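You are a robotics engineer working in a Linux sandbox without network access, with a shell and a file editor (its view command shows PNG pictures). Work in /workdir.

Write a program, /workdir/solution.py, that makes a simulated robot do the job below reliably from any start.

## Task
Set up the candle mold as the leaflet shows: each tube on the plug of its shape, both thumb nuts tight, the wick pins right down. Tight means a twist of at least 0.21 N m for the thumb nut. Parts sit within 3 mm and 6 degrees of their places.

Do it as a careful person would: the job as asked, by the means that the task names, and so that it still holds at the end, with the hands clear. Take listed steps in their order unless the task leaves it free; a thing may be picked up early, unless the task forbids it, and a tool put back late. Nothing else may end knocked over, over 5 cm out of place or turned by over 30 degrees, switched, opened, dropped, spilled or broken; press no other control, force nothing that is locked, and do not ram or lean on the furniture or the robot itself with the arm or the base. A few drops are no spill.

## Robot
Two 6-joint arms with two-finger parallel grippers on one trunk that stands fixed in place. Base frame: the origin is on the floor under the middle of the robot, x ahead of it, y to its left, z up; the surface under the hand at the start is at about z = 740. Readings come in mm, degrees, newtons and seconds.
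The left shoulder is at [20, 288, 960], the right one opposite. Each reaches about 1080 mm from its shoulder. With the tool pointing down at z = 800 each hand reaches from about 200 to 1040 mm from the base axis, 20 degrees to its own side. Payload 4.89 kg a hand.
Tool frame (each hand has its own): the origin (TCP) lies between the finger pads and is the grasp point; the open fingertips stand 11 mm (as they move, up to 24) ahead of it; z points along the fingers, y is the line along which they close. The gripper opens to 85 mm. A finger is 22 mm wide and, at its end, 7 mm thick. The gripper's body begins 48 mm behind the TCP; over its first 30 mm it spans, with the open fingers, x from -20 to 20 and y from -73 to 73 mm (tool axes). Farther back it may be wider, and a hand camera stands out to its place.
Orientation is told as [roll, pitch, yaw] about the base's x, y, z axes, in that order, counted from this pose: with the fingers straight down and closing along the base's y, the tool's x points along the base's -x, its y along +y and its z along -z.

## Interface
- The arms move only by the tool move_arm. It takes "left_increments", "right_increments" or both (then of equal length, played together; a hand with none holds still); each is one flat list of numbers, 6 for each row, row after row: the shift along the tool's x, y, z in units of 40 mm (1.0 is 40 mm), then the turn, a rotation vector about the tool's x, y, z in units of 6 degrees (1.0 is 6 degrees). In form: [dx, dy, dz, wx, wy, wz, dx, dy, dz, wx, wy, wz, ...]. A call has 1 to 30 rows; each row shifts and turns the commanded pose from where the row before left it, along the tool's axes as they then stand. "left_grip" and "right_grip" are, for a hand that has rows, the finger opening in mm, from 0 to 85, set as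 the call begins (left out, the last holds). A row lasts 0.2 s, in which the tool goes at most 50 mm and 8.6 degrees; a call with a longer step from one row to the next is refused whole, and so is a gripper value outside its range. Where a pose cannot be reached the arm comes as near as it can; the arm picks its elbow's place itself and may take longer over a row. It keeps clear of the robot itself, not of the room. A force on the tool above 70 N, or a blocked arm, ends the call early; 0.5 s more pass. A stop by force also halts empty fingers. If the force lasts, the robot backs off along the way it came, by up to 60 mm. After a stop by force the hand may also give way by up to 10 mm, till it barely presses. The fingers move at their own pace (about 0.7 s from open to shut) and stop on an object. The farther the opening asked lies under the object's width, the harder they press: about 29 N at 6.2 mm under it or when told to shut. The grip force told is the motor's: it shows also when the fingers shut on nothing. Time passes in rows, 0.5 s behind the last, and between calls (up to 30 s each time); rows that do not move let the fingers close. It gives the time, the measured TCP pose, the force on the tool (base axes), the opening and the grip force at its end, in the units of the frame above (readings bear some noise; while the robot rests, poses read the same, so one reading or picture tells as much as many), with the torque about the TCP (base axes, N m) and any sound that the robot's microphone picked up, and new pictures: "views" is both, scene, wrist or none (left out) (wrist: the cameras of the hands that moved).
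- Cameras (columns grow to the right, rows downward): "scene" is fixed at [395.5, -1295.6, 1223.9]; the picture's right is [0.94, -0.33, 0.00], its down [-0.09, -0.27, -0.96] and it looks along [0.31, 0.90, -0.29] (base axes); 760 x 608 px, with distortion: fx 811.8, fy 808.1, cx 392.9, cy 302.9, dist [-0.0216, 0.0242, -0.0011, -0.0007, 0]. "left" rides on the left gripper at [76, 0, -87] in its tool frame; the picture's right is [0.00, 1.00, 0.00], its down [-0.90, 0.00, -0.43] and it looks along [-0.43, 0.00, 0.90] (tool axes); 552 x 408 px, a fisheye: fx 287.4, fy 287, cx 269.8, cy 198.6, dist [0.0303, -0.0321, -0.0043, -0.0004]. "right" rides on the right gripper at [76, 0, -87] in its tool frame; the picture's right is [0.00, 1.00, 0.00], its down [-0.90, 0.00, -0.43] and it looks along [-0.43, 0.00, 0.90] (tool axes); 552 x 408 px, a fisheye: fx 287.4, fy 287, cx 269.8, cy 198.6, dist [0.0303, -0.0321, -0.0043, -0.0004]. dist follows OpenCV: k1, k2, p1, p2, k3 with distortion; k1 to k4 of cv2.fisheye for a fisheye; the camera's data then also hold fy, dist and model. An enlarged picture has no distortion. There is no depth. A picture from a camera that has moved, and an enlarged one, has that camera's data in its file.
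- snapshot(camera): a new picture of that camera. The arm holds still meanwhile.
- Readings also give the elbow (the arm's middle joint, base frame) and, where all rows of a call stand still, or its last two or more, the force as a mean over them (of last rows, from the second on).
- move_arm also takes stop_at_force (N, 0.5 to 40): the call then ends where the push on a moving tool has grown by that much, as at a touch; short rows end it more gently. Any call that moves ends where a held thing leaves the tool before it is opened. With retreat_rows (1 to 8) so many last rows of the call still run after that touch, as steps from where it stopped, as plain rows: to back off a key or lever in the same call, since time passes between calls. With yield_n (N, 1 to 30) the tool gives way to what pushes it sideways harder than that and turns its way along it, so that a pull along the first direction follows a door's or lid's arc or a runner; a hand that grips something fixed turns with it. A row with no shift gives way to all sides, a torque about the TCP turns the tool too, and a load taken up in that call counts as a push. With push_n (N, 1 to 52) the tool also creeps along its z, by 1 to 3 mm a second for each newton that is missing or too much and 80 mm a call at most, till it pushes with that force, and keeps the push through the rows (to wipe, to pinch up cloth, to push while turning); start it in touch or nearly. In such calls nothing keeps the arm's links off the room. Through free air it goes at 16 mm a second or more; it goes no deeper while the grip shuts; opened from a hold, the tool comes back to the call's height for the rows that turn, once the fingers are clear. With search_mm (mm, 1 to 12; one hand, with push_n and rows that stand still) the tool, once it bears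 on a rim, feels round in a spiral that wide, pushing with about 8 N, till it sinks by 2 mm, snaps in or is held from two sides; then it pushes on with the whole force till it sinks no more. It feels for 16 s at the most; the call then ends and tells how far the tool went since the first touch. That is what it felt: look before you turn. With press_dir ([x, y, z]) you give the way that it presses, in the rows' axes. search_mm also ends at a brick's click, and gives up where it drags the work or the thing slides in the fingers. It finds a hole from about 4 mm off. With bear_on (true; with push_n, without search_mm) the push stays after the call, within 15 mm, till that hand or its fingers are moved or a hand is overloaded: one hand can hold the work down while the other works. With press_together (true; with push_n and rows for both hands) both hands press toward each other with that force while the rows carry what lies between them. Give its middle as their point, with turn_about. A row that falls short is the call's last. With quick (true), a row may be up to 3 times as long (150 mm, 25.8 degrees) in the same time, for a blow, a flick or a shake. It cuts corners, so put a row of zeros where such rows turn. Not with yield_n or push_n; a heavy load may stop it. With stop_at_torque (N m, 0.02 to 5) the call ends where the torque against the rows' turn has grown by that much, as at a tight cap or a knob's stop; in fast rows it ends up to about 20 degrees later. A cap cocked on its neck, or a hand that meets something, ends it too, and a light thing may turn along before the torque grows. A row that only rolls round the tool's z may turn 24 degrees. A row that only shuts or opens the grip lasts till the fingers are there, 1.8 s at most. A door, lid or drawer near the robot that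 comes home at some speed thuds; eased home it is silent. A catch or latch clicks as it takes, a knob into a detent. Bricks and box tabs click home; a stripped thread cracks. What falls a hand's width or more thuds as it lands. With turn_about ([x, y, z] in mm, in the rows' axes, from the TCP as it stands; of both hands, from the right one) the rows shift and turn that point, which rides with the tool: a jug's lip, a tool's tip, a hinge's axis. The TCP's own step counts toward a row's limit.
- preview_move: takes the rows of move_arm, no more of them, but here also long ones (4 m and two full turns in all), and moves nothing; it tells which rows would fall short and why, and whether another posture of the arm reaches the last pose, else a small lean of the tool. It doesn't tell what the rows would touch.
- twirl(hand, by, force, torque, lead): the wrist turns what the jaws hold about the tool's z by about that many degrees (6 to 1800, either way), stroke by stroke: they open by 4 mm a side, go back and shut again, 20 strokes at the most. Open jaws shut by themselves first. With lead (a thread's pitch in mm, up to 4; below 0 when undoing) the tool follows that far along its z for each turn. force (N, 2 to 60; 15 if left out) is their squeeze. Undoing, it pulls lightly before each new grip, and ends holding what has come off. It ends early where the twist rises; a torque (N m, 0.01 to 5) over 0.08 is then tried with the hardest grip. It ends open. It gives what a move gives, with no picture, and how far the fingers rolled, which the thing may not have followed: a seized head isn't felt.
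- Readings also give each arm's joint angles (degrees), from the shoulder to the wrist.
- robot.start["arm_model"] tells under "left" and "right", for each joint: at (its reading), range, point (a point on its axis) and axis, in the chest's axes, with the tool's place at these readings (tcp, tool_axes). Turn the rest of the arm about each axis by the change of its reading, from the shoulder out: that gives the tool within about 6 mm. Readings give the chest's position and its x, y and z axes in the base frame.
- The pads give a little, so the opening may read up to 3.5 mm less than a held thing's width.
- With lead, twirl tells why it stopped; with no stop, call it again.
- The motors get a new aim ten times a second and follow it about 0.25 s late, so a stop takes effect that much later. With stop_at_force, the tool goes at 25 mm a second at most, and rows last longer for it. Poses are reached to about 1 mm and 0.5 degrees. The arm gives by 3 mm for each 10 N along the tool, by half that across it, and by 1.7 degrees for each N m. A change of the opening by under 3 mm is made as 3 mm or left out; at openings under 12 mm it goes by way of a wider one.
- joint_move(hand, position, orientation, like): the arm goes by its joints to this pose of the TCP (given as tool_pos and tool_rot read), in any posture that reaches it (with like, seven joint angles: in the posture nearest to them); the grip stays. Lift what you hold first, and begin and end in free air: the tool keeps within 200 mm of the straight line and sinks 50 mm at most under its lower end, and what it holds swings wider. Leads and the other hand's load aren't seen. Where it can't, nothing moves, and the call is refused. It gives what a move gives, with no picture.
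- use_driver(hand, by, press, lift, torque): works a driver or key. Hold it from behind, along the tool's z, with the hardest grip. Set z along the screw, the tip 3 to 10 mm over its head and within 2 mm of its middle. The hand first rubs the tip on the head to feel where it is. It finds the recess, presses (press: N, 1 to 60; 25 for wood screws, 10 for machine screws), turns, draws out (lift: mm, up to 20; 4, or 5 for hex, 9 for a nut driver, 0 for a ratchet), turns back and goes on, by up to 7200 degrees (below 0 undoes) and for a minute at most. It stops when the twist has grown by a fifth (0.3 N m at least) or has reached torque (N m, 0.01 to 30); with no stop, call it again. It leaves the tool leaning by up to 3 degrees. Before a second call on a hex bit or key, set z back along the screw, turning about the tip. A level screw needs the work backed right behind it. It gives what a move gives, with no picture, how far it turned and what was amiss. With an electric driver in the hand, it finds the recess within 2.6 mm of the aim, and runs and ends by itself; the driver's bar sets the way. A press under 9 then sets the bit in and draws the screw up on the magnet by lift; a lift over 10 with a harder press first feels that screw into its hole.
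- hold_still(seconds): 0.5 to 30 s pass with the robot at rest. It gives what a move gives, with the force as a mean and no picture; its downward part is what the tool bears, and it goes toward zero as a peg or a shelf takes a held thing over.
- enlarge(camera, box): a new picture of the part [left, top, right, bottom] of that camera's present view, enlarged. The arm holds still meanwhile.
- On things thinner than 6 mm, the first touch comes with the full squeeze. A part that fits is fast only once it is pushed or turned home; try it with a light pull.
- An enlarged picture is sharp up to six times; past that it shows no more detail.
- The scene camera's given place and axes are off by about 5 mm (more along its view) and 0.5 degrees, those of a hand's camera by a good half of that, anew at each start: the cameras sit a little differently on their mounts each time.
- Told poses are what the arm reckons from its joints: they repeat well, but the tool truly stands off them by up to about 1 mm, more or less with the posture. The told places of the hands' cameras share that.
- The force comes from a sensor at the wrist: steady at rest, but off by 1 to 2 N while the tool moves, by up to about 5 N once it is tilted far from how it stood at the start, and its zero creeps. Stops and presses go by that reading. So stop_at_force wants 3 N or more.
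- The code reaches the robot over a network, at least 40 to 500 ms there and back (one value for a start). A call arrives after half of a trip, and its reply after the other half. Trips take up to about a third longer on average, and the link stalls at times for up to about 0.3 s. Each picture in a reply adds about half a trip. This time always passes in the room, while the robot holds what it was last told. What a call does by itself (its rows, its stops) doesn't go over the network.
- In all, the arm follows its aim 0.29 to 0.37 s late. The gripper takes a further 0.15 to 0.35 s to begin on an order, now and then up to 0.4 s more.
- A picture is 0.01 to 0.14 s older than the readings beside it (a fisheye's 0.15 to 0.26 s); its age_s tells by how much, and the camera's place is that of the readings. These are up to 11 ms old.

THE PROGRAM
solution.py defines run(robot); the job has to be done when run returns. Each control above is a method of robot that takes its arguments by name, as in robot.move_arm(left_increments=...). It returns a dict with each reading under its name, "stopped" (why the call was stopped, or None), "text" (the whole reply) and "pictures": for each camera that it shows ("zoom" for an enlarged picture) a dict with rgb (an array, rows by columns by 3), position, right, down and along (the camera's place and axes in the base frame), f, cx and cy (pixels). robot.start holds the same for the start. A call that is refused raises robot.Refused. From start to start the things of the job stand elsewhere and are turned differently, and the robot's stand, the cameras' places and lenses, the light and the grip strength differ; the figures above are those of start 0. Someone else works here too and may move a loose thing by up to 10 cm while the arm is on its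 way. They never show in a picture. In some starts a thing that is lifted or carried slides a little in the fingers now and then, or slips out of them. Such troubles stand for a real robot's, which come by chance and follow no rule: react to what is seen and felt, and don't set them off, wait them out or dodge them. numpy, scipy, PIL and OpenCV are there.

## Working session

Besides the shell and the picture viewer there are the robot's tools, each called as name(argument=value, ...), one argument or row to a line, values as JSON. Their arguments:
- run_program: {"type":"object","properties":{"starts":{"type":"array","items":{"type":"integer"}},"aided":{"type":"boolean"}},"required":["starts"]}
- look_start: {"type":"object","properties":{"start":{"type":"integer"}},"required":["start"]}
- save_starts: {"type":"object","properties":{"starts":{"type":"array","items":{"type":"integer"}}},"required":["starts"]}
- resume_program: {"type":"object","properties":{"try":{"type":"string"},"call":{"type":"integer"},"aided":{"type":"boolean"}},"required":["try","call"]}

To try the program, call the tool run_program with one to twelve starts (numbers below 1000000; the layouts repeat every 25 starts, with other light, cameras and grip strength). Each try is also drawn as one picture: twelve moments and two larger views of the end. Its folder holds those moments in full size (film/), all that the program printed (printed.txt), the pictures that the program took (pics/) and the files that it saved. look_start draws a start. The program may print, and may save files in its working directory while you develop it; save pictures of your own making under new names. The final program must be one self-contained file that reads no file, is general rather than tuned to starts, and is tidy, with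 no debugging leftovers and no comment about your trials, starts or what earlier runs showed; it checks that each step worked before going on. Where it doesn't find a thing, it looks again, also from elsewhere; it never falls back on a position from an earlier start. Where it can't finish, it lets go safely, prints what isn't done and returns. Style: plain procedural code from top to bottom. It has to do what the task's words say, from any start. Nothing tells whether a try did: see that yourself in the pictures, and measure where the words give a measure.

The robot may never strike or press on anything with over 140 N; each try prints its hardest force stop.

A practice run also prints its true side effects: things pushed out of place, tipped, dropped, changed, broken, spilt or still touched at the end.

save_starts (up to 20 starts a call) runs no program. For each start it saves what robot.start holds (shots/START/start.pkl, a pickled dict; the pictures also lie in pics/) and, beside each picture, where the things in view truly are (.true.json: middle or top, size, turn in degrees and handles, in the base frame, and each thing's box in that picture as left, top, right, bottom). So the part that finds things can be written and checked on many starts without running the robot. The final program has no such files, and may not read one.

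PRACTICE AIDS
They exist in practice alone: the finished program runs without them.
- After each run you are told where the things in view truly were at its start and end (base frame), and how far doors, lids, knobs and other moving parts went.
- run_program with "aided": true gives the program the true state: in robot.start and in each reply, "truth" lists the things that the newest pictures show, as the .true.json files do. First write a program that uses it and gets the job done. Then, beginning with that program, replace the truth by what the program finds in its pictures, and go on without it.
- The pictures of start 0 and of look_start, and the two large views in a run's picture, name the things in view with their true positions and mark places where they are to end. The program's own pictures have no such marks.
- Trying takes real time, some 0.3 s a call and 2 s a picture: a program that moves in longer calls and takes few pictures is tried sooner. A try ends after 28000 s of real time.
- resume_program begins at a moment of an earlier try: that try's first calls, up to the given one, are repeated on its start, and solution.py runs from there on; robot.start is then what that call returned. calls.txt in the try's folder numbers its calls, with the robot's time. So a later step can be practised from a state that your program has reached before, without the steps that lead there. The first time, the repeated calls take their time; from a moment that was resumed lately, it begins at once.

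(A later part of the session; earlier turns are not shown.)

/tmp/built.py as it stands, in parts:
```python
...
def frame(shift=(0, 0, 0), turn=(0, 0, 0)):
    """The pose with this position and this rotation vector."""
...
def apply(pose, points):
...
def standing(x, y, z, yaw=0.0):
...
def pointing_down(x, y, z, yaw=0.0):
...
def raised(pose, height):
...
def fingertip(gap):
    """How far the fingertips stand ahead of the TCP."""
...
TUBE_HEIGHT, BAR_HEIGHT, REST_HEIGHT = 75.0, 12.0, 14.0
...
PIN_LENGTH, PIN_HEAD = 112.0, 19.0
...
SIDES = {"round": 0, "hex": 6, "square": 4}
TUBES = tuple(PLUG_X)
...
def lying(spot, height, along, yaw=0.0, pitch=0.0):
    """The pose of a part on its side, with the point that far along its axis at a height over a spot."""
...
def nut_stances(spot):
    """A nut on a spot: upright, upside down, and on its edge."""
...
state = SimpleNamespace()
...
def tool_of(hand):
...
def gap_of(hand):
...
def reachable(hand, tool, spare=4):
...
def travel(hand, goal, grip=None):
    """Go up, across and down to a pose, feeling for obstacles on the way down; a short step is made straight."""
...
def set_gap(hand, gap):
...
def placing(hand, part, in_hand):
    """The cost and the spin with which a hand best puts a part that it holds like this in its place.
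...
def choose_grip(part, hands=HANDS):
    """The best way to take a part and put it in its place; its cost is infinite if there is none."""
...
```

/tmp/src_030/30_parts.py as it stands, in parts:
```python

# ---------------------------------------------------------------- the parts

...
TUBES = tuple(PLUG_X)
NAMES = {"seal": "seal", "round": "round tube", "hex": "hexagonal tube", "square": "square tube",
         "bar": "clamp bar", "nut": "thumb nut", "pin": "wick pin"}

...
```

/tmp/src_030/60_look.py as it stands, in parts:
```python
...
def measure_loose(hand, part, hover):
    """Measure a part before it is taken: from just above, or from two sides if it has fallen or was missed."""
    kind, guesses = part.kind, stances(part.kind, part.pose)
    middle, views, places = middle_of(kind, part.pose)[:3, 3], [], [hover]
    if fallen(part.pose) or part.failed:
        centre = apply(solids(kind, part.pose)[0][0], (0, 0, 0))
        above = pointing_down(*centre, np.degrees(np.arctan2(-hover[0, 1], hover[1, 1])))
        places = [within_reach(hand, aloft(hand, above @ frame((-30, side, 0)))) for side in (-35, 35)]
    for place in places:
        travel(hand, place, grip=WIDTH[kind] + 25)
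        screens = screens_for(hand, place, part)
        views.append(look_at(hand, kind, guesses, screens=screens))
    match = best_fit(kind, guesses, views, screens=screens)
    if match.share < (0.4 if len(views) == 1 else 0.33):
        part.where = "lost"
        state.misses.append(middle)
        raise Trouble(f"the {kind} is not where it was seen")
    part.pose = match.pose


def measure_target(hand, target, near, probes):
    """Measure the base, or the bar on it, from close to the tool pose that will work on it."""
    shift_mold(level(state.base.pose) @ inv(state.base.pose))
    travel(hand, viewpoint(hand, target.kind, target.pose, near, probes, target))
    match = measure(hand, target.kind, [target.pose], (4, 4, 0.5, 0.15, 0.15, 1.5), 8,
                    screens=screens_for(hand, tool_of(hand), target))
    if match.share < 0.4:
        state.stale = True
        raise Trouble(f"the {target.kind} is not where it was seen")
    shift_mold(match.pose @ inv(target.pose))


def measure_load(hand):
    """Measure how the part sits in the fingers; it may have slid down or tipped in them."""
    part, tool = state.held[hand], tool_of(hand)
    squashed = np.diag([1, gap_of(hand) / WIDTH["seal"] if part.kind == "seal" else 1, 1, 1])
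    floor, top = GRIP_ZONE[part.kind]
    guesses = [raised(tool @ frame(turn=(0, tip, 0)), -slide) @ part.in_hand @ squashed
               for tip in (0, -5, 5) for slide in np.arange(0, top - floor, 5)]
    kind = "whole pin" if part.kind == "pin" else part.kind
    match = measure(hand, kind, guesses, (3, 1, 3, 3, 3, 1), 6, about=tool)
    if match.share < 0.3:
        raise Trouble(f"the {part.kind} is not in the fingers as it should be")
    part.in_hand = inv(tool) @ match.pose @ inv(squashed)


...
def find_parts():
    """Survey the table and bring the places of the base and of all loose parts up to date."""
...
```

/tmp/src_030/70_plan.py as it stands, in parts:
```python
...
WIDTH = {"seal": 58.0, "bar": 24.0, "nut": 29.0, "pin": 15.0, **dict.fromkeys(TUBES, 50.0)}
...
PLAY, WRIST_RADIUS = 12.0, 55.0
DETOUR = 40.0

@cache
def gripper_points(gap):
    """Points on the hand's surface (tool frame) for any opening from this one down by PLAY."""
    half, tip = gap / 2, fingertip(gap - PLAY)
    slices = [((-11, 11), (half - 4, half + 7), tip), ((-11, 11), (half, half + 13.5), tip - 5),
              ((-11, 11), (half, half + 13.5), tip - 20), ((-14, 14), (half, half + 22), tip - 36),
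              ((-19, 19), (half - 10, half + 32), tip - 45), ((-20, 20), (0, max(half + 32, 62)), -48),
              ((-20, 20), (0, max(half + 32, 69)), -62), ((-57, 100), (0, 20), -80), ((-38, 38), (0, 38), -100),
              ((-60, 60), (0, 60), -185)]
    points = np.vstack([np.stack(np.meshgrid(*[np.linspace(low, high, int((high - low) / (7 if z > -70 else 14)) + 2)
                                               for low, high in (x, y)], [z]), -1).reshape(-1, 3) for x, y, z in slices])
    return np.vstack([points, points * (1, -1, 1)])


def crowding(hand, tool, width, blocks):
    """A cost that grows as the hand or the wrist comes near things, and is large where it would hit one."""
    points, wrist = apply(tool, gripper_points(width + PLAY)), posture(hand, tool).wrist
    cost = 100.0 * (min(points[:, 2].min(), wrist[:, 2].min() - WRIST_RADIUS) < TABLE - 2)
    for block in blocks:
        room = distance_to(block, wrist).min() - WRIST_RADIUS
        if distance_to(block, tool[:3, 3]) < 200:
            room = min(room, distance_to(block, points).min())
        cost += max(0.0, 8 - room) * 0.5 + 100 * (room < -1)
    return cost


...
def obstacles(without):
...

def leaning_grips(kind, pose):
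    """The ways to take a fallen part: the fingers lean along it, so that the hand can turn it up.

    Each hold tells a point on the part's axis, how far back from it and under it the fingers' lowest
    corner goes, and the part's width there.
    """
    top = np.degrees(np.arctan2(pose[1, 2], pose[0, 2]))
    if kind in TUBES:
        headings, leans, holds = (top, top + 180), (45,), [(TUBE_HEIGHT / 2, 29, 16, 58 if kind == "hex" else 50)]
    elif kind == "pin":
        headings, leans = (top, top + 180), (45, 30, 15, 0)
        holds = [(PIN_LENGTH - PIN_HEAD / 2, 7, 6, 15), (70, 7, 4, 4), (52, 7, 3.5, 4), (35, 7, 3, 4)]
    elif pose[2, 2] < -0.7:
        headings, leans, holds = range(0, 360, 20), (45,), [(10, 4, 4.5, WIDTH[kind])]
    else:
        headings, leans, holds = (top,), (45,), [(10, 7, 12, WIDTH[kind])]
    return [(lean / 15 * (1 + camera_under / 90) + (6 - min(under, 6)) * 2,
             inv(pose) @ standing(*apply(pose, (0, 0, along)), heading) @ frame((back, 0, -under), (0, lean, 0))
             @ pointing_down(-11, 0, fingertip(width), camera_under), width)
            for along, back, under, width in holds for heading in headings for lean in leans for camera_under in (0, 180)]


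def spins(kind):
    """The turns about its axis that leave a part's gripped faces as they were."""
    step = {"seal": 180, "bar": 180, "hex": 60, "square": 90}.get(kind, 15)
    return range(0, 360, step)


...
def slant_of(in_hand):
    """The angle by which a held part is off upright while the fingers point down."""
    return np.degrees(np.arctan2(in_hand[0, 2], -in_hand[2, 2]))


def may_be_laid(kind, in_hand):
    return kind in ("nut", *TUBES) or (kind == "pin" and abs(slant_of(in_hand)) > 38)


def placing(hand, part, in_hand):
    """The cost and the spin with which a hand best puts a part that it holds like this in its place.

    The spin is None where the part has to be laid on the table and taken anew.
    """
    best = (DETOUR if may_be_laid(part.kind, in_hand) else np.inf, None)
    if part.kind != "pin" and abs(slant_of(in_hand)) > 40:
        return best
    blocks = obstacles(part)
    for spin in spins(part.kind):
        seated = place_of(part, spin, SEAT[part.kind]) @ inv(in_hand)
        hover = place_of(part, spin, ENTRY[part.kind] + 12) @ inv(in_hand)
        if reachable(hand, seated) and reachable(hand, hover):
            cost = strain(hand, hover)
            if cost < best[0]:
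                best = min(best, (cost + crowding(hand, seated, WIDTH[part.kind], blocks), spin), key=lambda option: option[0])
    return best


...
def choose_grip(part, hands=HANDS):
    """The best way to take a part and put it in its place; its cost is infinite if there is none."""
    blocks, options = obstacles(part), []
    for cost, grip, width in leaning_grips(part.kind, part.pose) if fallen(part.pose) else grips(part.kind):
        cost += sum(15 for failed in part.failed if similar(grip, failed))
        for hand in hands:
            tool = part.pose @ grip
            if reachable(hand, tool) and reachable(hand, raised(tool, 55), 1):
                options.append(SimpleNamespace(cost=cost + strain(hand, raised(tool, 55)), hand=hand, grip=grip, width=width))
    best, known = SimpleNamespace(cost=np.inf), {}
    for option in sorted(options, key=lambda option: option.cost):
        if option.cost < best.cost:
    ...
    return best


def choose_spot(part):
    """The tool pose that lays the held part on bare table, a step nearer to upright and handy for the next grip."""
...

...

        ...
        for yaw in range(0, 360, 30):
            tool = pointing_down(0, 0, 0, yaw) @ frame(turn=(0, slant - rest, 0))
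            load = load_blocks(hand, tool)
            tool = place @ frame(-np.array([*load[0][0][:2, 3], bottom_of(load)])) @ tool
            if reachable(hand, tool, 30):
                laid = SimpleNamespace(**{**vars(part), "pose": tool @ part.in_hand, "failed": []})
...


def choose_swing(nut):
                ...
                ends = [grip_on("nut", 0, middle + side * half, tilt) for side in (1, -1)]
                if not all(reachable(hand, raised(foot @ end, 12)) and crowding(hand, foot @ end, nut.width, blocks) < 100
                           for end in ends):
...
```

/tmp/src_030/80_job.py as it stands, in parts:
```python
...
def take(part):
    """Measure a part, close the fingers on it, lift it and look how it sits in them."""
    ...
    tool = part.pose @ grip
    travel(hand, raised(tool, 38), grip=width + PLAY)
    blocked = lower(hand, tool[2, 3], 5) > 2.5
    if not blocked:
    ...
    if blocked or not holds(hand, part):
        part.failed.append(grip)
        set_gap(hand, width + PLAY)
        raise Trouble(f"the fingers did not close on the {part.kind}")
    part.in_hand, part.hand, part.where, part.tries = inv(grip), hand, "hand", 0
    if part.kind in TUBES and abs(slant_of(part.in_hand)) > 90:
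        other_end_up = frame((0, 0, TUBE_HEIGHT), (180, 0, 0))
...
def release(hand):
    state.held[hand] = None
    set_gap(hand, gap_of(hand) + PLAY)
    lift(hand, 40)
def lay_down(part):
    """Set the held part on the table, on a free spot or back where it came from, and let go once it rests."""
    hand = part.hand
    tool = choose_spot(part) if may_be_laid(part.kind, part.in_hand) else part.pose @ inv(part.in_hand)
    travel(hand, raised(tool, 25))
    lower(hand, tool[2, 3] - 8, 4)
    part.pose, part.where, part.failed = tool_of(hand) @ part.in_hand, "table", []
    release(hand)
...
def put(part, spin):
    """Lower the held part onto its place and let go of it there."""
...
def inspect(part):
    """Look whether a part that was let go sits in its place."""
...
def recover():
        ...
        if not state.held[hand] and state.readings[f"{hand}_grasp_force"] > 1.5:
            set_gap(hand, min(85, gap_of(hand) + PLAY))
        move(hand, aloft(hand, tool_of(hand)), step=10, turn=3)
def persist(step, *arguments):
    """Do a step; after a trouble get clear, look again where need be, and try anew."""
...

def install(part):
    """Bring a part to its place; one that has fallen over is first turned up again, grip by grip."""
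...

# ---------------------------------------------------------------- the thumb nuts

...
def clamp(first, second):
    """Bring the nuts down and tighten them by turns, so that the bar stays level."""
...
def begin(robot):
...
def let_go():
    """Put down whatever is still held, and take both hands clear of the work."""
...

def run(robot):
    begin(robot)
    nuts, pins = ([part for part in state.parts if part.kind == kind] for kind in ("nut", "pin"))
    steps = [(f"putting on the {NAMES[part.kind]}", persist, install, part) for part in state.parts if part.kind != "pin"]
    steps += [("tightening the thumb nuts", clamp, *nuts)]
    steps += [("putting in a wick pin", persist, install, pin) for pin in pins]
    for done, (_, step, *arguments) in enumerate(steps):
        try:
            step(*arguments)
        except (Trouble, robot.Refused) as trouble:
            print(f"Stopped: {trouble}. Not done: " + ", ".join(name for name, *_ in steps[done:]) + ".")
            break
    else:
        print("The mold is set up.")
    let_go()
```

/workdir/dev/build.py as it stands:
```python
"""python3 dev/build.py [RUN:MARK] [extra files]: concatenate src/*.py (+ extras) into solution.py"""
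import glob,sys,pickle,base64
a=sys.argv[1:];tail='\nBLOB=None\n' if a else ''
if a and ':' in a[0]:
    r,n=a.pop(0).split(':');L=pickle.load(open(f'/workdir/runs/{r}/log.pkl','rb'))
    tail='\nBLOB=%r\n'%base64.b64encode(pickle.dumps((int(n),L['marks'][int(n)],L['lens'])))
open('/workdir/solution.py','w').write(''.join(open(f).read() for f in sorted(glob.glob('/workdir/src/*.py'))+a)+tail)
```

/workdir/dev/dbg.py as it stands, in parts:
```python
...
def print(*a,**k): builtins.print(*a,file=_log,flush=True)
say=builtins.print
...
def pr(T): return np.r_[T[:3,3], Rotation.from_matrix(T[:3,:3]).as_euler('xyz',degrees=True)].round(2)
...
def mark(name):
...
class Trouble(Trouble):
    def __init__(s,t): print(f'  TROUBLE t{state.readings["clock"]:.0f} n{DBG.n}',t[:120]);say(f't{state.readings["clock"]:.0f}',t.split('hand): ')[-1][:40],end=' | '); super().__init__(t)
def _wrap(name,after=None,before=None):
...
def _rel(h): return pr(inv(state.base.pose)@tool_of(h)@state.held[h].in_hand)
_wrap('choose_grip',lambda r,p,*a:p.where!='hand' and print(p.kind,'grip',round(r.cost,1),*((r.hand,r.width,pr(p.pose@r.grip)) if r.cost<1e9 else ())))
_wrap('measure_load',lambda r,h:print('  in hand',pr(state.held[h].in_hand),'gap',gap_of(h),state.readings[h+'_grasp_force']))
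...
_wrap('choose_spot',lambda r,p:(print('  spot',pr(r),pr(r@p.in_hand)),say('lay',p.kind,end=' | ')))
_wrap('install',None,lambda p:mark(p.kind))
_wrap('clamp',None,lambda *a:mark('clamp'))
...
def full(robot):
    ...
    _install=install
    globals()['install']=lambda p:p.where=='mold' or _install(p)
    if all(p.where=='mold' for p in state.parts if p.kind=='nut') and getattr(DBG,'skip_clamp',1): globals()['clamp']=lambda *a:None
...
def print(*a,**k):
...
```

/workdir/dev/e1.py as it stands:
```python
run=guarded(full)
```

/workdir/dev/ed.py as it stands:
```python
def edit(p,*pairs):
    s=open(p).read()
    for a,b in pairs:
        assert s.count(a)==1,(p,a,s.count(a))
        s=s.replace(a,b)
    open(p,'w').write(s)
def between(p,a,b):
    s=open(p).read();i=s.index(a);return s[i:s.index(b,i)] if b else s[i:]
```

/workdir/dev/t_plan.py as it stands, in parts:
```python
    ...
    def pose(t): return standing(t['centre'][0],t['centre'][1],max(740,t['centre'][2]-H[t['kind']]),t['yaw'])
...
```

```bash
cd /workdir && cat > /tmp/ed1.py <<'E'
import sys;sys.path.insert(0,'dev')
from ed import *
p='src/70_plan.py'
edit(p,('DETOUR = 40.0','DETOUR, COLLISION = 40.0, 300.0'),
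 ('cost = 100.0 * (min(points','cost = COLLISION * (min(points'),
 ('+ 100 * (room < -1)','+ COLLISION * (room < -1)'),
 ('nut.width, blocks) < 100','nut.width, blocks) < COLLISION'),
 ('points, wrist = apply(tool, gripper_points(width + PLAY))','points, wrist = apply(tool, gripper_points(opening(width)))'),
 ('@cache\ndef gripper_points','def opening(width, play=PLAY):\n    return min(85.0, width + play)\n\n\n@cache\ndef gripper_points'),
 (between(p,'def leaning_grips','def spins'),'''def fallen_grips(kind, pose):
    """The ways to take a fallen part.  Fingers that lean along it by 45 degrees can turn it up; others only carry it.

    Each hold tells its cost, a point on the part's axis, the heading of the lean, how far back from the
    point and under it the fingers' lowest corner goes, and the part's width there.
    """
    top = np.degrees(np.arctan2(pose[1, 2], pose[0, 2]))
    if kind in TUBES:
        width = 58 if kind == "hex" else 50
        holds = [(abs(shift), TUBE_HEIGHT / 2 + shift, top + end, 29, 16, width) for shift in (0, -15, 15) for end in (0, 180)]
        holds += [(DETOUR, TUBE_HEIGHT / 2, top + side, 8, 0, TUBE_HEIGHT) for side in (-90, 90)]
    elif kind == "pin":
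        holds = [(0, PIN_LENGTH - PIN_HEAD / 2, top + end, 7, 6, WIDTH[kind]) for end in (0, 180)]
        holds += [(5, along, top + end, 7, 2 + along / 35, 4) for along in (70, 52, 35, 20) for end in (0, 180)]
    elif pose[2, 2] < -0.7:
        holds = [(0, 10, heading, 4, 4.5, WIDTH[kind]) for heading in range(0, 360, 20)]
    else:
        holds = [(0, 10, top, 7, 12, WIDTH[kind])]
    return [(cost + lean / 15 * (1 + camera_under / 90) + DETOUR * (lean < 45 and kind != "pin"),
             inv(pose) @ standing(*apply(pose, (0, 0, along)), heading)
             @ frame((np.interp(lean, (0, 45), (min(back, 11), back)), 0, -under), (0, lean, 0))
             @ pointing_down(-11, 0, fingertip(width), camera_under), width)
            for cost, along, heading, back, under, width in holds for lean in (45, 30, 15, 0) for camera_under in (0, 180)]


'''),
 ('leaning_grips(part.kind','fallen_grips(part.kind'),
 ('return np.degrees(np.arctan2(in_hand[0, 2], -in_hand[2, 2]))','return np.degrees(np.arccos(np.clip(-in_hand[2, 2], -1, 1)))'),
 ('abs(slant_of(in_hand)) > 38','slant_of(in_hand) > 38'),
 ('abs(slant_of(in_hand)) > 40','slant_of(in_hand) > 40'),
 (between(p,'def choose_spot','    blocks = obstacles(part)\n\n    def awk'),'''def resting(part, spot):
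    """The pose in which a held part can be laid on a spot: as near to upright as the hand can turn it."""
    slant, down = slant_of(part.in_hand), part.in_hand[2, :2]
    if part.kind != "pin" and not 53 < slant < 143:
        return spot if slant < 90 else nut_stances(spot)[1]
    step = 360 / SIDES[part.kind] if SIDES.get(part.kind) else 1
    spin = step * round((-90 - np.degrees(np.arctan2(down[1], down[0]))) / step)
    height, along, pitch = {"pin": (5, PIN_LENGTH / 2, -3), "nut": (14, 10, 0)}.get(part.kind, (25, TUBE_HEIGHT / 2, 0))
    return lying(spot, height, along, 0, pitch) @ standing(0, 0, 0, spin)


def choose_spot(part):
    """The tool pose that lays the held part on bare table, where it is handy for the next grip."""
    hand = part.hand
'''),
 ('''    hand = part.hand
    blocks = obstacles(part)
''','''    hand, blocks = part.hand, obstacles(part)
'''),
 (between(p,'            tool = pointing_down(0, 0, 0, yaw) @ frame(turn=(0, slant','            if reachable(hand, tool, 30)'),
  '''            tool = resting(part, place @ standing(0, 0, 0, yaw)) @ inv(part.in_hand)
'''),
)
p='src/80_job.py'
edit(p,('abs(slant_of(part.in_hand)) > 90','slant_of(part.in_hand) > 90'),
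 ('''    travel(hand, raised(tool, 38), grip=width + PLAY)
''','''    part.failed.append(grip)
    travel(hand, raised(tool, 38), grip=opening(width))
'''),
 ('''        part.failed.append(grip)
        set_gap(hand, width + PLAY)
''','''        set_gap(hand, opening(width))
'''),
 ('''    part.in_hand, part.hand, part.where, part.tries = inv(grip), hand, "hand", 0
''','''    part.in_hand, part.hand, part.where, part.tries, part.failed = inv(grip), hand, "hand", 0, []
'''),
 ('part.pose, part.where, part.failed = tool_of(hand) @ part.in_hand, "table", []','part.pose, part.where = tool_of(hand) @ part.in_hand, "table"'),
 ('set_gap(hand, gap_of(hand) + PLAY)','set_gap(hand, opening(gap_of(hand)))'),
 ('set_gap(hand, min(85, gap_of(hand) + PLAY))','set_gap(hand, opening(gap_of(hand)))'),
)
edit('src/70_plan.py',('def opening(width, play=PLAY):\n    return min(85.0, width + play)','def opening(width):\n    return min(85.0, width + PLAY)'))
E
python3 /tmp/ed1.py && sed -i 's/c>135/c>=COLLISION/' dev/t_cover.py && grep -n "bottom_of" src/* | cut -c1-90; time python3 dev/t_cover.py round,hex,square,pin 2 40
```

```text
src/20_geom.py:70:def bottom_of(blocks):
src/50_arm.py:131:        lowest = bottom_of(gripper_blocks(pose, 0) + load_blocks(hand, p
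('pin', 'near', 'hit') 1
('pin', 'near', 'ok') 72
('pin', 'near', 'reach') 2
('pin', 'way', 'hit') 5
('pin', 'way', 'ok') 70
('tube', 'near', 'ok') 75
('tube', 'way', 'ok') 75
(0, 'pin', 'hit', 978, [829.0, -57.0], 279, [43.0, 59.0])
(1, 'pin', 'hit', 362, [817.0, -140.0], 283, [-41.0, -81.0])
(1, 'pin', 'hit', 325, [825.0, -211.0], 280, [-112.0, -80.0])
(4, 'pin', 'hit', 665, [939.0, -119.0], 288, [-194.0, 82.0])
(9, 'pin', 'hit', 316, [872.0, -290.0], 269, [220.0, -129.0])
(12, 'pin', 'reach', 999, [967.0, -54.0], 94, [-276.0, 127.0])
(21, 'pin', 'reach', 999, [942.0, -144.0], 107, [-195.0, 222.0])
(22, 'pin', 'hit', 352, [918.0, -213.0], 78, [200.0, -102.0])
real	1m2.098s
user	1m1.951s
sys	0m0.100s
```

```bash
cd /workdir && python3 - <<'E'
import sys;sys.path.insert(0,'dev')
from ed import *
edit('src/70_plan.py',('holds = [(abs(shift), TUBE_HEIGHT / 2 + shift, top + end, 29, 16, width) for shift in (0, -15, 15) for end in (0, 180)]',
 'holds = [(29 - back, TUBE_HEIGHT / 2, top + end, back, 16, width) for back in (29, 15) for end in (0, 180)]'))
E
python3 dev/t_cover.py round,hex,square 4 10; python3 dev/build.py 030_start51:92 dev/dbg.py dev/e1.py
```

```text
('tube', 'near', 'ok') 150
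('tube', 'way', 'hit') 1
('tube', 'way', 'ok') 149
(14, 'round', 'hit', 353, [874.0, 185.0], 136, [82.0, -193.0])
```

resume_program(
  try="030_start51",
  call=92,
)

```text
start 51: the program ran to its end; ended at 533 s after 143 calls; force stops 0; side effects: none; picture: runs/031_start51/film.png
truly, at the start (base frame, mm): mold base middle [732.0, -108.0, 805.0], turned 97.0 degrees; mold seal middle [845.0, -439.0, 762.0], turned 0.0 degrees; round mold tube middle [863.0, 182.0, 777.0], turned 73.0 degrees; hexagonal mold tube middle [937.0, -40.0, 777.0], turned -82.0 degrees; square mold tube middle [919.0, 92.0, 777.0], turned 29.0 degrees; clamp bar middle [833.0, -610.0, 754.0], turned -138.0 degrees; wick pin middle [881.0, -178.0, 802.0], turned -89.0 degrees; wick pin middle [880.0, -230.0, 802.0], turned -89.0 degrees; wick pin middle [883.0, -278.0, 802.0], turned -89.0 degrees; thumb nut middle [650.0, -361.0, 748.0], turned -99.0 degrees; thumb nut middle [778.0, -368.0, 748.0], turned -79.0 degrees
truly, at the end (base frame, mm): mold base middle [732.0, -108.0, 805.0], turned 97.0 degrees; mold seal middle [731.0, -109.0, 764.0], turned 97.0 degrees; round mold tube middle [741.0, -179.0, 802.0], turned 36.0 degrees; hexagonal mold tube middle [972.0, 43.0, 765.0], turned -4.0 degrees; square mold tube middle [905.0, 98.0, 777.0], turned 36.0 degrees; clamp bar middle [833.0, -611.0, 754.0], turned -138.0 degrees; wick pin middle [881.0, -178.0, 802.0], turned -89.0 degrees; wick pin middle [880.0, -230.0, 802.0], turned -89.0 degrees; wick pin middle [883.0, -278.0, 802.0], turned -89.0 degrees; thumb nut middle [650.0, -361.0, 748.0], turned -99.0 degrees; thumb nut middle [778.0, -368.0, 748.0], turned -79.0 degrees
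t262 a hex is not to be seen | t346 the fingers did not close on the hex | t363 the fingers did not close on the hex | t380 the fingers did not close on the hex | t398 the fingers did not close on the hex | t415 the fingers did not close on the hex | t433 the fingers did not close on the hex | t450 the fingers did not close on the hex | t468 the fingers did not close on the hex | t486 the fingers did not close on the hex | t504 the fingers did not close on the hex | t522 the fingers did not close on the hex | Stopped: the fingers did not close on the hex. Not done: putting on the hexagonal tube, putting on the square tube, putting on the clamp bar, putting on the thumb nut, putting on the thumb nut, tightening the thumb nuts, putting in a wick pin, putting in a wick pin, putting in a wick pin.
```

```bash
cd /workdir && sed -n 1,22p runs/031_start51/log.txt | cut -c1-200; ls runs/031_start51/film | head -20 | tr '\n' ' '
```

```text
== mark 92 hex t=227 real=0
  found hex:lost square:table bar:table nut:table nut:table pin:table pin:table pin:table
  TROUBLE t262 n105 a hex is not to be seen
== mark 107 hex t=278 real=45
  found hex:table[970.   8. 765.  90.  -0. 176.] square:table bar:table nut:table nut:table pin:table pin:table pin:table
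hex grip 402.1 left 75.0 [961.87  45.66 783.18 180.    45.   176.28]
    fit#268 hex pics[12, 13] share 0.84 [969.76   5.54 765.63  90.19   0.02 175.82] d [ 0.02  0.25 -2.03 -0.19 -0.46 -0.05]
hex grip 402.0 left 75.0 [962.03  43.71 783.57 180.    45.   175.82]
    t345 move_arm left {'stop_at_force': 5} [962.9, 43.8, 813.4] F [1.4, 0.2, -0.4] M [0.02, 0.11, -0.14] gap 85.2 0.2 stopped in row 2 (left hand): the force on the tool changed by as much as was ask
    t346 move_arm left {'left_grip': 85.0} [963.0, 43.9, 813.8] F [1.4, 0.5, -0.3] M [-0.01, 0.15, -0.17] gap 85.2 0.2 
  TROUBLE t346 n129 the fingers did not close on the hex
== mark 131 hex t=349 real=99
hex grip 417.0 left 75.0 [962.03  43.71 783.57 180.    45.   175.82]
    fit#270 hex pics[14, 15] share 0.83 [970.12   5.35 765.04  89.94   0.   175.92] d [-0.37 -0.6  -0.16 -0.25  0.1   0.02]
hex grip 417.1 left 75.0 [962.32  43.5  783.13 180.    45.   175.92]
    t362 move_arm left {'stop_at_force': 5} [963.4, 43.5, 813.1] F [1.1, 0.0, -0.6] M [0.04, 0.09, -0.11] gap 85.2 0.0 stopped in row 2 (left hand): the force on the tool changed by as much as was ask
    t363 move_arm left {'left_grip': 85.0} [962.4, 42.7, 813.2] F [1.7, 0.5, 0.1] M [0.02, 0.17, -0.16] gap 85.2 0.0 
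  TROUBLE t363 n139 the fingers did not close on the hex
== mark 141 hex t=367 real=110
hex grip 432.1 left 75.0 [962.32  43.5  783.13 180.    45.   175.92]
    fit#272 hex pics[16, 17] share 0.85 [969.9    5.39 765.12  90.06  -0.2  175.91] d [ 0.22  0.08  0.02  0.12 -0.01  0.2 ]
hex grip 432.2 left 75.0 [962.1   43.54 783.14 180.    45.   175.91]
00_0s.png 01_34s.png 02_57s.png 03_81s.png 04_124s.png 05_153s.png 06_191s.png 07_234s.png 08_296s.png 09_373s.png 10_439s.png 11_533s.png 
```

View /workdir/runs/031_start51/film.png

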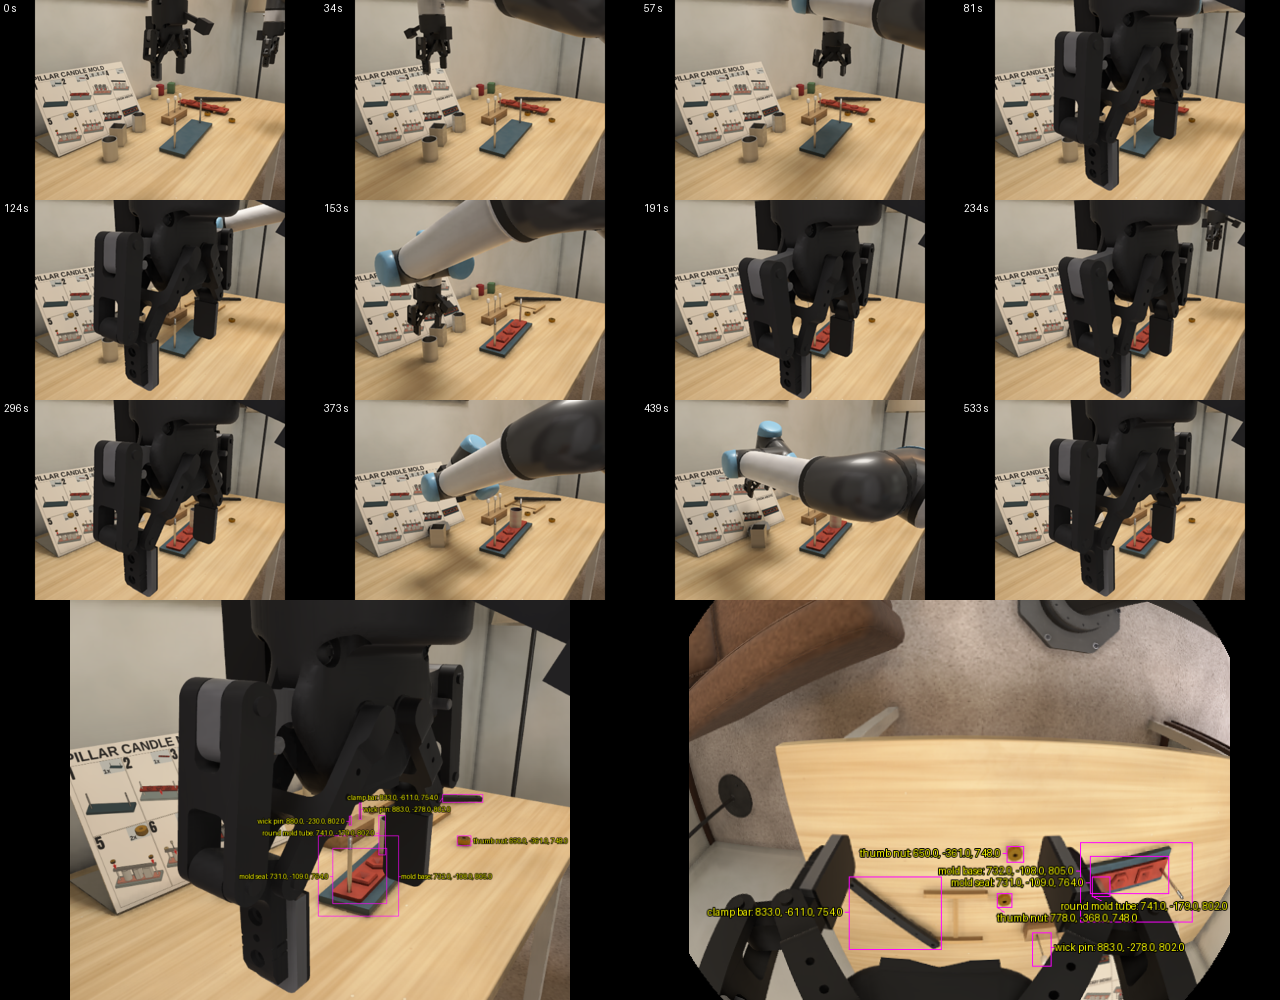

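```bash
cd /workdir && cat > /tmp/ed2.py <<'E'
import sys;sys.path.insert(0,'dev')
from ed import *
p='src/80_job.py'
edit(p,(between(p,'def install(part)','# ------------------------------------------------'+'---------------- the thumb'),'''def next_part(parts):
    """Of one step's parts, the first that is not yet in place; one that is hemmed in waits for the others."""
    waiting = [part for part in parts if part.where != "mold"]
    for part in waiting:
        if part.where == "hand":
            return part
    if any(part.where == "lost" for part in waiting):
        find_parts()
    seen = [part for part in waiting if part.where == "table"]
    if not seen:
        raise Trouble(f"a {NAMES[waiting[0].kind]} is not to be seen")
    return next((part for part in seen if choose_grip(part).cost < COLLISION), seen[0])


def install(parts):
    """Bring one more part to its place; one that has fallen over is first turned up again, grip by grip."""
    part = next_part(parts)
    for _ in range(4):
        if part.where == "table":
            take(part)
        spin = placing(part.hand, part, part.in_hand)[1]
        part.tries += 1
        if spin is not None and part.tries <= 3:
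            put(part, spin)
            return inspect(part)
        lay_down(part)
    raise Trouble(f"the {NAMES[part.kind]} cannot be brought to its place")


'''),
(between(p,'def run(robot)',None),'''def run(robot):
    begin(robot)
    seal, tubes, bar, nuts, pins = ([part for part in state.parts if part.kind in kinds]
                                    for kinds in (["seal"], TUBES, ["bar"], ["nut"], ["pin"]))
    tight = False
    try:
        for parts in (seal, tubes, bar, nuts):
            for _ in parts:
                persist(install, parts)
        clamp(*nuts)
        tight = True
        for _ in pins:
            persist(install, pins)
        print("The mold is set up.")
    except (Trouble, robot.Refused) as trouble:
        missing = ", ".join(NAMES[part.kind] for part in state.parts if part.where != "mold") or "nothing"
        print(f"Stopped: {trouble}. Not in place: {missing}. The thumb nuts are {'' if tight else 'not '}tight.")
    let_go()
'''))
for f in ('src/80_job.py','src/60_look.py'):
    s=open(f).read()
    s=s.replace('the {part.kind}','the {NAMES[part.kind]}').replace('the {kind}','the {NAMES[kind]}').replace('the {target.kind}','the {NAMES[target.kind]}')
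    open(f,'w').write(s)
edit('src/30_parts.py',('NAMES = {"seal": "seal", "round": "round tube", "hex": "hexagonal tube", "square": "square tube",\n         "bar"','NAMES = {"base": "base", "seal": "seal", "round": "round tube", "hex": "hexagonal tube", "square": "square tube",\n         "bar"'))
edit('dev/e1.py',("_wrap('install',None,lambda p:mark(p.kind))","_wrap('install',None,lambda p:mark(p[0].kind))"),
 ("lambda p:p.where=='mold' or _install(p)","lambda ps:all(p.where=='mold' for p in ps) or _install(ps)"),
 ("_wrap('choose_grip',lambda r,p,*a:p.where!='hand' and print(p.kind,'grip',round(r.cost,1),*((r.hand,r.width,pr(p.pose@r.grip)) if r.cost<1e9 else ())))",
  "_wrap('plan_grip',lambda r,p,*a:print(p.kind,'grip',round(r.cost,1),r.hand,r.width,pr(p.pose@r.grip)))"),
 ("say(f't{state.readings[\"clock\"]:.0f}',t.split('hand): ')[-1][:40],end=' | ')","say(f't{state.readings[\"clock\"]:.0f}',t.split('hand): ')[-1].replace('the ','')[:36],end=' | ')"))
E
python3 /tmp/ed2.py; python3 dev/build.py 030_start51:92 dev/dbg.py dev/e1.py
```

```text
Traceback (most recent call last):
  File "/tmp/ed2.py", line 58, in <module>
    edit('dev/e1.py',("_wrap('install',None,lambda p:mark(p.kind))","_wrap('install',None,lambda p:mark(p[0].kind))"),
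    ~~~~^^^^^^^^^^^^^^^^^^^^^^^^^^^^^^^^^^^^^^^^^^^^^^^^^^^^^^^^^^^^^^^^^^^^^^^^^^^^^^^^^^^^^^^^^^^^^^^^^^^^^^^^^^^^^^
  File "/workdir/dev/ed.py", line 4, in edit
    assert s.count(a)==1,(p,a,s.count(a))
           ^^^^^^^^^^^^^
AssertionError: ('dev/e1.py', "_wrap('install',None,lambda p:mark(p.kind))", 0)
```

resume_program(
  try="030_start51",
  call=92,
)

```text
start 51: the program ran to its end; ended at 227 s after 0 calls; force stops 0; side effects: none; picture: runs/032_start51/film.png
truly, at the start (base frame, mm): mold base middle [732.0, -108.0, 805.0], turned 97.0 degrees; mold seal middle [845.0, -439.0, 762.0], turned 0.0 degrees; round mold tube middle [863.0, 182.0, 777.0], turned 73.0 degrees; hexagonal mold tube middle [937.0, -40.0, 777.0], turned -82.0 degrees; square mold tube middle [919.0, 92.0, 777.0], turned 29.0 degrees; clamp bar middle [833.0, -610.0, 754.0], turned -138.0 degrees; wick pin middle [881.0, -178.0, 802.0], turned -89.0 degrees; wick pin middle [880.0, -230.0, 802.0], turned -89.0 degrees; wick pin middle [883.0, -278.0, 802.0], turned -89.0 degrees; thumb nut middle [650.0, -361.0, 748.0], turned -99.0 degrees; thumb nut middle [778.0, -368.0, 748.0], turned -79.0 degrees
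truly, at the end (base frame, mm): mold base middle [732.0, -108.0, 805.0], turned 97.0 degrees; mold seal middle [731.0, -109.0, 764.0], turned 97.0 degrees; round mold tube middle [741.0, -179.0, 802.0], turned 36.0 degrees; hexagonal mold tube middle [972.0, 43.0, 765.0], turned -4.0 degrees; square mold tube middle [916.0, 98.0, 777.0], turned 37.0 degrees; clamp bar middle [833.0, -611.0, 754.0], turned -138.0 degrees; wick pin middle [881.0, -178.0, 802.0], turned -89.0 degrees; wick pin middle [880.0, -230.0, 802.0], turned -89.0 degrees; wick pin middle [883.0, -278.0, 802.0], turned -89.0 degrees; thumb nut middle [650.0, -361.0, 748.0], turned -99.0 degrees; thumb nut middle [778.0, -368.0, 748.0], turned -79.0 degrees; mold leaflet middle [1092.0, 71.0, 873.0], turned -93.0 degrees; pin block middle [882.0, -230.0, 758.0], turned -89.0 degrees
)['install']=lambda p:p.where=='mold' or _install(p)
                                  ^^^^^^^
AttributeError: 'list' object has no attribute 'where'
```

```bash
cd /workdir && python3 - <<'E'
import sys;sys.path.insert(0,'dev')
from ed import *
pairs=[("_wrap('install',None,lambda p:mark(p.kind))","_wrap('install',None,lambda p:mark(p[0].kind))"),
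 ("lambda p:p.where=='mold' or _install(p)","lambda ps:all(p.where=='mold' for p in ps) or _install(ps)"),
 ("_wrap('choose_grip',lambda r,p,*a:p.where!='hand' and print(p.kind,'grip',round(r.cost,1),*((r.hand,r.width,pr(p.pose@r.grip)) if r.cost<1e9 else ())))",
  "_wrap('plan_grip',lambda r,p,*a:print(p.kind,'grip',round(r.cost,1),r.hand,r.width,pr(p.pose@r.grip)))"),
 ("say(f't{state.readings[\"clock\"]:.0f}',t.split('hand): ')[-1][:40],end=' | ')","say(f't{state.readings[\"clock\"]:.0f}',t.split('hand): ')[-1].replace('the ','')[:36],end=' | ')")]
for a,b in pairs:
    f=[f for f in('dev/dbg.py','dev/e1.py') if a in open(f).read()];print(f);edit(f[0],(a,b))
E
python3 dev/build.py 030_start51:92 dev/dbg.py dev/e1.py
```

```text
['dev/dbg.py']
['dev/dbg.py']
['dev/dbg.py']
['dev/dbg.py']
```

resume_program(
  try="030_start51",
  call=92,
)

```text
start 51: the program ran to its end; ended at 1291 s after 498 calls; force stops 0; side effects: none; picture: runs/033_start51/film.png
truly, at the start (base frame, mm): mold base middle [732.0, -108.0, 805.0], turned 97.0 degrees; mold seal middle [845.0, -439.0, 762.0], turned 0.0 degrees; round mold tube middle [863.0, 182.0, 777.0], turned 73.0 degrees; hexagonal mold tube middle [937.0, -40.0, 777.0], turned -82.0 degrees; square mold tube middle [919.0, 92.0, 777.0], turned 29.0 degrees; clamp bar middle [833.0, -610.0, 754.0], turned -138.0 degrees; wick pin middle [881.0, -178.0, 802.0], turned -89.0 degrees; wick pin middle [880.0, -230.0, 802.0], turned -89.0 degrees; wick pin middle [883.0, -278.0, 802.0], turned -89.0 degrees; thumb nut middle [650.0, -361.0, 748.0], turned -99.0 degrees; thumb nut middle [778.0, -368.0, 748.0], turned -79.0 degrees
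truly, at the end (base frame, mm): mold base middle [732.0, -109.0, 805.0], turned 97.0 degrees; mold seal middle [732.0, -109.0, 764.0], turned 97.0 degrees; round mold tube middle [741.0, -179.0, 801.0], turned 35.0 degrees; hexagonal mold tube middle [732.0, -108.0, 801.0], turned 38.0 degrees; square mold tube middle [723.0, -40.0, 801.0], turned 7.0 degrees; clamp bar middle [732.0, -108.0, 845.0], turned -83.0 degrees; wick pin middle [731.0, -108.0, 814.0], turned -67.0 degrees; wick pin middle [740.0, -177.0, 814.0], turned -60.0 degrees; wick pin middle [722.0, -39.0, 814.0], turned -51.0 degrees; thumb nut middle [748.0, -233.0, 859.0], turned 177.0 degrees; thumb nut middle [716.0, 15.0, 859.0], turned -30.0 degrees
lay hex | lay hex | t480 held thing left tool; commanded pose | lay hex | t580 held thing left tool; commanded pose | lay hex | t1162 wick pin does not sit in its place | The mold is set up.
```

```bash
cd /workdir && awk '/mark .* hex|mark .* round/{n++} n>=2' runs/033_start51/log.txt | sed -n '1,/mark .* bar/p' | grep -v "'._grip'\|_grip': [1-9]" | cut -c1-175 | sed -n 1,50p; grep -B12 -A14 "pin does not sit" runs/033_start51/log.txt | cut -c1-175
```

```text
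== mark 128 round t=313 real=66
  found hex:table[970.   7. 765.  90.  -0. 176.] bar:table nut:table nut:table pin:table pin:table pin:lost
hex grip 89.5 left 75.0 [961.97  45.33 783.02 180.    45.   176.01]
    fit#246 hex pics[17, 18] share 0.88 [970.3    5.41 764.82  89.93   0.35 176.  ] d [-0.59 -0.32 -1.75 -0.33 -0.01 -0.46]
hex grip 90.3 left 75.0 [962.44  43.55 782.92 180.    45.   176.  ]
    t381 move_arm left {'left_grip': 0.0} [962.9, 43.4, 783.4] F [1.5, -0.1, 0.0] M [0.05, 0.19, -0.13] gap 74.8 22.2 
    fit#249 hex pics[19] share 0.95 [970.46   5.75 923.11  90.08   0.12 175.78] d [ 0.32 -0.15  0.2   0.37 -0.23  0.23]
  in hand [  5.71 -37.3   20.1  -89.48  44.88   0.32] gap 74.8 21.9
  spot [ 579.23 -109.72  783.14  179.64  -15.12  149.95] [ 551.25 -136.48  765.     90.    -60.    150.  ]
    t404 move_arm left {'stop_at_force': 4} [579.6, -108.9, 784.8] F [0.5, -1.0, 0.4] M [0.06, 0.01, 0.0] gap 74.8 22.1 stopped in row 4 (left hand): the force on the tool cha
hex grip 43.1 right 58 [ 587.68  -72.83  772.24 -180.    -45.   -119.74]
    fit#250 hex pics[20, 21] share 0.54 [ 547.59 -133.41  764.08   87.25  -59.99  152.55] d [ 0.1  -5.44  0.02 -0.8   1.19 -0.07]
hex grip 43.1 right 58 [ 583.66  -70.52  770.55 -180.    -45.   -119.84]
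    t431 move_arm right {'right_grip': 0.0} [583.6, -70.5, 770.5] F [-2.8, 2.7, 4.7] M [0.13, -0.57, 0.44] gap 57.6 21.9 
    fit#253 hex pics[22] share 0.86 [ 547.96 -134.03  936.1    89.92  -59.75  150.47] d [ 0.43  0.89 -0.18  0.8  -0.85 -0.35]
  in hand [  47.4    -0.55   55.41 -153.22   37.31   39.4 ] gap 57.6 21.7
  spot [ 572.65 -223.81  812.72  179.63   44.76 -179.94] [ 578. -224.  740.    0.    0.  150.]
    t454 move_arm right {'stop_at_force': 4} [573.5, -222.5, 812.7] F [-0.4, -0.8, 1.5] M [0.09, 0.0, 0.04] gap 57.6 21.6 stopped in row 4 (right hand): the force on the tool 
hex grip 0.3 left 50.0 [ 578.86 -222.63  806.18  179.59   -0.18  150.08]
    fit#254 hex pics[23] share 0.89 [ 579.33 -220.87  740.41   -0.14    0.04  150.58] d [ 0.25 -1.29  0.41  0.27  0.22  0.5 ]
    t477 move_arm left {'left_grip': 0.0} [579.2, -221.6, 806.9] F [0.8, -0.1, 0.5] M [0.04, 0.09, -0.01] gap 49.9 21.7 
    t480 move_arm left {'stop_at_force': 8} [579.4, -221.4, 856.5] F [0.4, -0.3, -0.3] M [0.04, 0.07, -0.03] gap 39.1 0.0 stopped in row 1 (left hand): the held thing left the
  TROUBLE t480 n185 stopped in row 1 (left hand): the held thing left the tool; the commanded pose is now the measured one
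== mark 188 round t=484 real=184
  found hex:table[ 525. -313.  765.   90.   -0.  149.] bar:table nut:table nut:table pin:table pin:table pin:table
hex grip 43.2 right 58 [ 562.92 -250.61  770.76 -180.    -45.   -121.25]
    fit#886 hex pics[30, 31] share 0.68 [ 525.75 -312.74  765.49   89.87   -0.25  149.8 ] d [-0.46  0.11  0.11 -0.42  1.05  0.19]
hex grip 43.2 right 58 [ 562.22 -250.07  771.15 -180.    -45.   -120.2 ]
    t567 move_arm right {'right_grip': 0.0} [561.7, -249.8, 771.0] F [-3.5, 1.9, 4.7] M [0.21, -0.63, 0.45] gap 57.6 22.1 
    fit#889 hex pics[32] share 0.84 [ 526.05 -313.2   925.02   90.1    -0.06  150.21] d [-0.83  0.15 -0.09  0.14  0.35 -0.34]
  in hand [  47.44   -0.83   55.23 -134.99   -0.31   89.81] gap 57.6 21.6
  spot [ 567.04   99.57  812.6   179.5    45.   -150.27] [572. 102. 740.   0.   0. 120.]
    t580 move_arm right {} [568.0, 99.8, 971.9] F [0.3, -1.8, -0.5] M [0.19, 0.03, 0.11] gap 46.8 1.3 stopped in row 17 (right hand): the held thing left the tool; the command
  TROUBLE t580 n215 stopped in row 17 (right hand): the held thing left the tool; the commanded pose is now the measured one
== mark 217 round t=582 real=266
  found hex:table[745. 194. 763.  88.  -0. 126.] bar:table nut:table nut:table pin:table pin:table pin:table
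hex grip 43.7 left 58 [746.73 195.05 769.32 180.   -45.    36.03]
    fit#994 hex pics[39, 40] share 0.66 [743.9  194.1  765.21  90.24  -0.25 125.1 ] d [ 0.9   2.57 -0.3   1.94 -0.94  0.2 ]
hex grip 43.7 left 58 [745.93 195.54 770.62 180.   -45.    35.1 ]
    t646 move_arm left {'left_grip': 0.0} [746.2, 195.4, 770.4] F [1.9, -0.3, 0.5] M [0.01, 0.25, 0.04] gap 57.6 22.1 
    fit#996 hex pics[41] share 0.97 [804.68 237.03 924.91 -90.02   0.07 125.11] d [ 0.   -0.57 -0.63 -0.36  0.07  0.11]
  in hand [ 48.07   0.    55.37 134.88   0.05 -89.84] gap 57.6 22.1
  spot [ 563.41  -55.35  813.13 -179.89   45.12  120.22] [ 566.  -60.  740.    0.    0. -150.]
    t668 move_arm left {'stop_at_force': 4} [563.9, -56.0, 810.9] F [0.9, 0.4, 0.1] M [-0.03, -0.01, -0.16] gap 57.6 22.2 stopped in row 4 (left hand): the force on the tool c
hex grip 0.3 left 50.0 [ 566.51  -60.65  803.97 -179.84   -0.    150.34]
    fit#998 hex pics[42] share 0.85 [ 567.36  -60.31  740.09    0.08    0.03 -149.45] d [-1.06  0.05  2.32  0.    0.17  0.21]
    t684 move_arm left {'left_grip': 0.0} [566.4, -60.1, 805.8] F [0.1, -0.6, 0.2] M [0.05, 0.06, -0.02] gap 49.9 21.5 
    fit#1000 hex pics[43] share 0.81 [ 567.98  -59.82  900.08   -0.02    0.12 -149.15] d [-1.21  0.08  0.27 -0.28 -0.03  0.05]
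  in hand [ -0.67   1.01  65.93 179.72   0.03 -60.05] gap 49.9 21.4
    fit#1002 base pics[44] share 0.95 [ 732.75 -107.67  739.8     0.03   -0.02  -82.25] d [-0.75  0.23 -0.2   0.03 -0.02  0.36]
  in hand [  -0.68   -0.26  123.72 -179.83   -1.02 -179.97] gap 14.8 22.0
  hover [-69.58   0.1  119.52   0.27   0.02 104.91]
    t1138 move_arm right {'stop_at_force': 5} [720.6, -39.7, 887.8] F [-2.0, 0.2, 2.3] M [0.03, -0.32, -0.01] gap 14.4 22.0 stopped in row 11 (right hand): the force on the to
    t1144 move_arm right {'push_n': 4, 'press_dir': [0.017452406437283637, -0.0017450625439344955, 0.9998461723016525]} [720.7, -39.8, 887.3] F [-0.4, 2.4, 3.7] M [0.08, -0.35
    t1145 move_arm right {'stop_at_force': 5} [720.9, -40.0, 887.3] F [-1.7, 0.5, 1.6] M [0.06, -0.41, -0.02] gap 14.4 22.4 stopped in row 1 (right hand): the force on the too
    t1151 move_arm right {'push_n': 4, 'press_dir': [0.017452406437283637, -0.0017450625439344955, 0.9998461723016525]} [720.9, -40.0, 886.8] F [-0.2, 1.9, 3.7] M [0.07, -0.39
    t1152 move_arm right {'stop_at_force': 5} [720.8, -39.7, 886.2] F [-1.7, -0.2, 1.3] M [0.14, -0.43, -0.02] gap 14.4 21.7 stopped in row 1 (right hand): the force on the to
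    t1158 move_arm right {'push_n': 4, 'press_dir': [0.017452406437283637, -0.0017450625439344955, 0.9998461723016525]} [720.9, -39.8, 885.7] F [-0.6, 1.8, 3.5] M [0.07, -0.43
    t1159 move_arm right {'stop_at_force': 5} [721.0, -39.5, 885.7] F [-1.5, 0.1, 2.0] M [0.04, -0.4, -0.02] gap 14.4 21.4 stopped in row 1 (right hand): the force on the tool
  touch True [-70.47   0.21  22.02   0.27   0.02 104.91]
    t1160 move_arm right {'right_grip': 26.4} [720.2, -40.3, 885.7] F [-1.9, 0.0, 1.6] M [0.0, -0.27, 0.0] gap 26.4 0.1 
    fit#1204 pin pics[85] share 0.39 [723.51 -39.14 762.99   0.09  -0.02  21.97] d [-0.04 -0.15  5.    0.09 -0.03 -0.  ]
  TROUBLE t1162 n525 the wick pin does not sit in its place
== mark 527 pin t=1164 real=843
pin grip 2.5 left 15.0 [723.54 -39.32 883.19 179.92  -0.05 156.97]
    fit#1206 pin pics[86] share 0.79 [725.11 -35.42 765.11   1.5   -1.72  21.94] d [ 2.87  2.86  2.11  1.42 -1.7  -0.02]
    t1181 move_arm left {'left_grip': 0.0} [723.9, -39.7, 885.6] F [0.2, -0.1, -0.1] M [0.03, 0.04, -0.01] gap 14.8 21.6 
    fit#1210 whole pin pics[87] share 0.80 [724.74 -37.26 893.15   0.41  -0.79  21.8 ] d [-1.06 -1.43 -5.39 -1.08  0.98 -0.01]
  in hand [ -0.26  -1.76 125.59 178.92  -0.98 135.01] gap 15.1 21.8
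    fit#1212 bar pics[88] share 0.91 [ 733.13 -107.73  838.81    0.     -0.01   97.44] d [ 0.59 -1.22 -0.19  0.   -0.01  0.47]
    fit#1215 whole pin pics[89] share 0.94 [749.36 -50.35 858.72  -0.28   0.28  22.8 ] d [ 0.25 -0.37  0.01 -0.05  0.01 -0.  ]
  in hand [ -0.7   -1.84 125.57 178.87  -0.99 135.01] gap 15.1 22.1
  hover [-70.06  -0.08 118.4    0.21   0.07 104.86]
    t1201 move_arm left {'stop_at_force': 5} [723.7, -39.9, 887.7] F [0.5, -0.3, 0.4] M [0.02, 0.07, -0.01] gap 14.8 21.9 stopped in row 11 (left hand): the force on the tool 
  touch True [-69.78   0.5   22.3    0.13   0.   104.86]
    t1203 move_arm left {'left_grip': 26.8} [723.2, -39.2, 887.6] F [0.7, -0.2, 0.0] M [0.04, 0.09, -0.02] gap 26.8 0.0 
    fit#1216 pin pics[90] share 0.68 [723.6  -38.41 757.79  -0.06  -0.07  22.44] d [-0.46  0.08 -0.03 -0.08 -0.07  0.  ]
```

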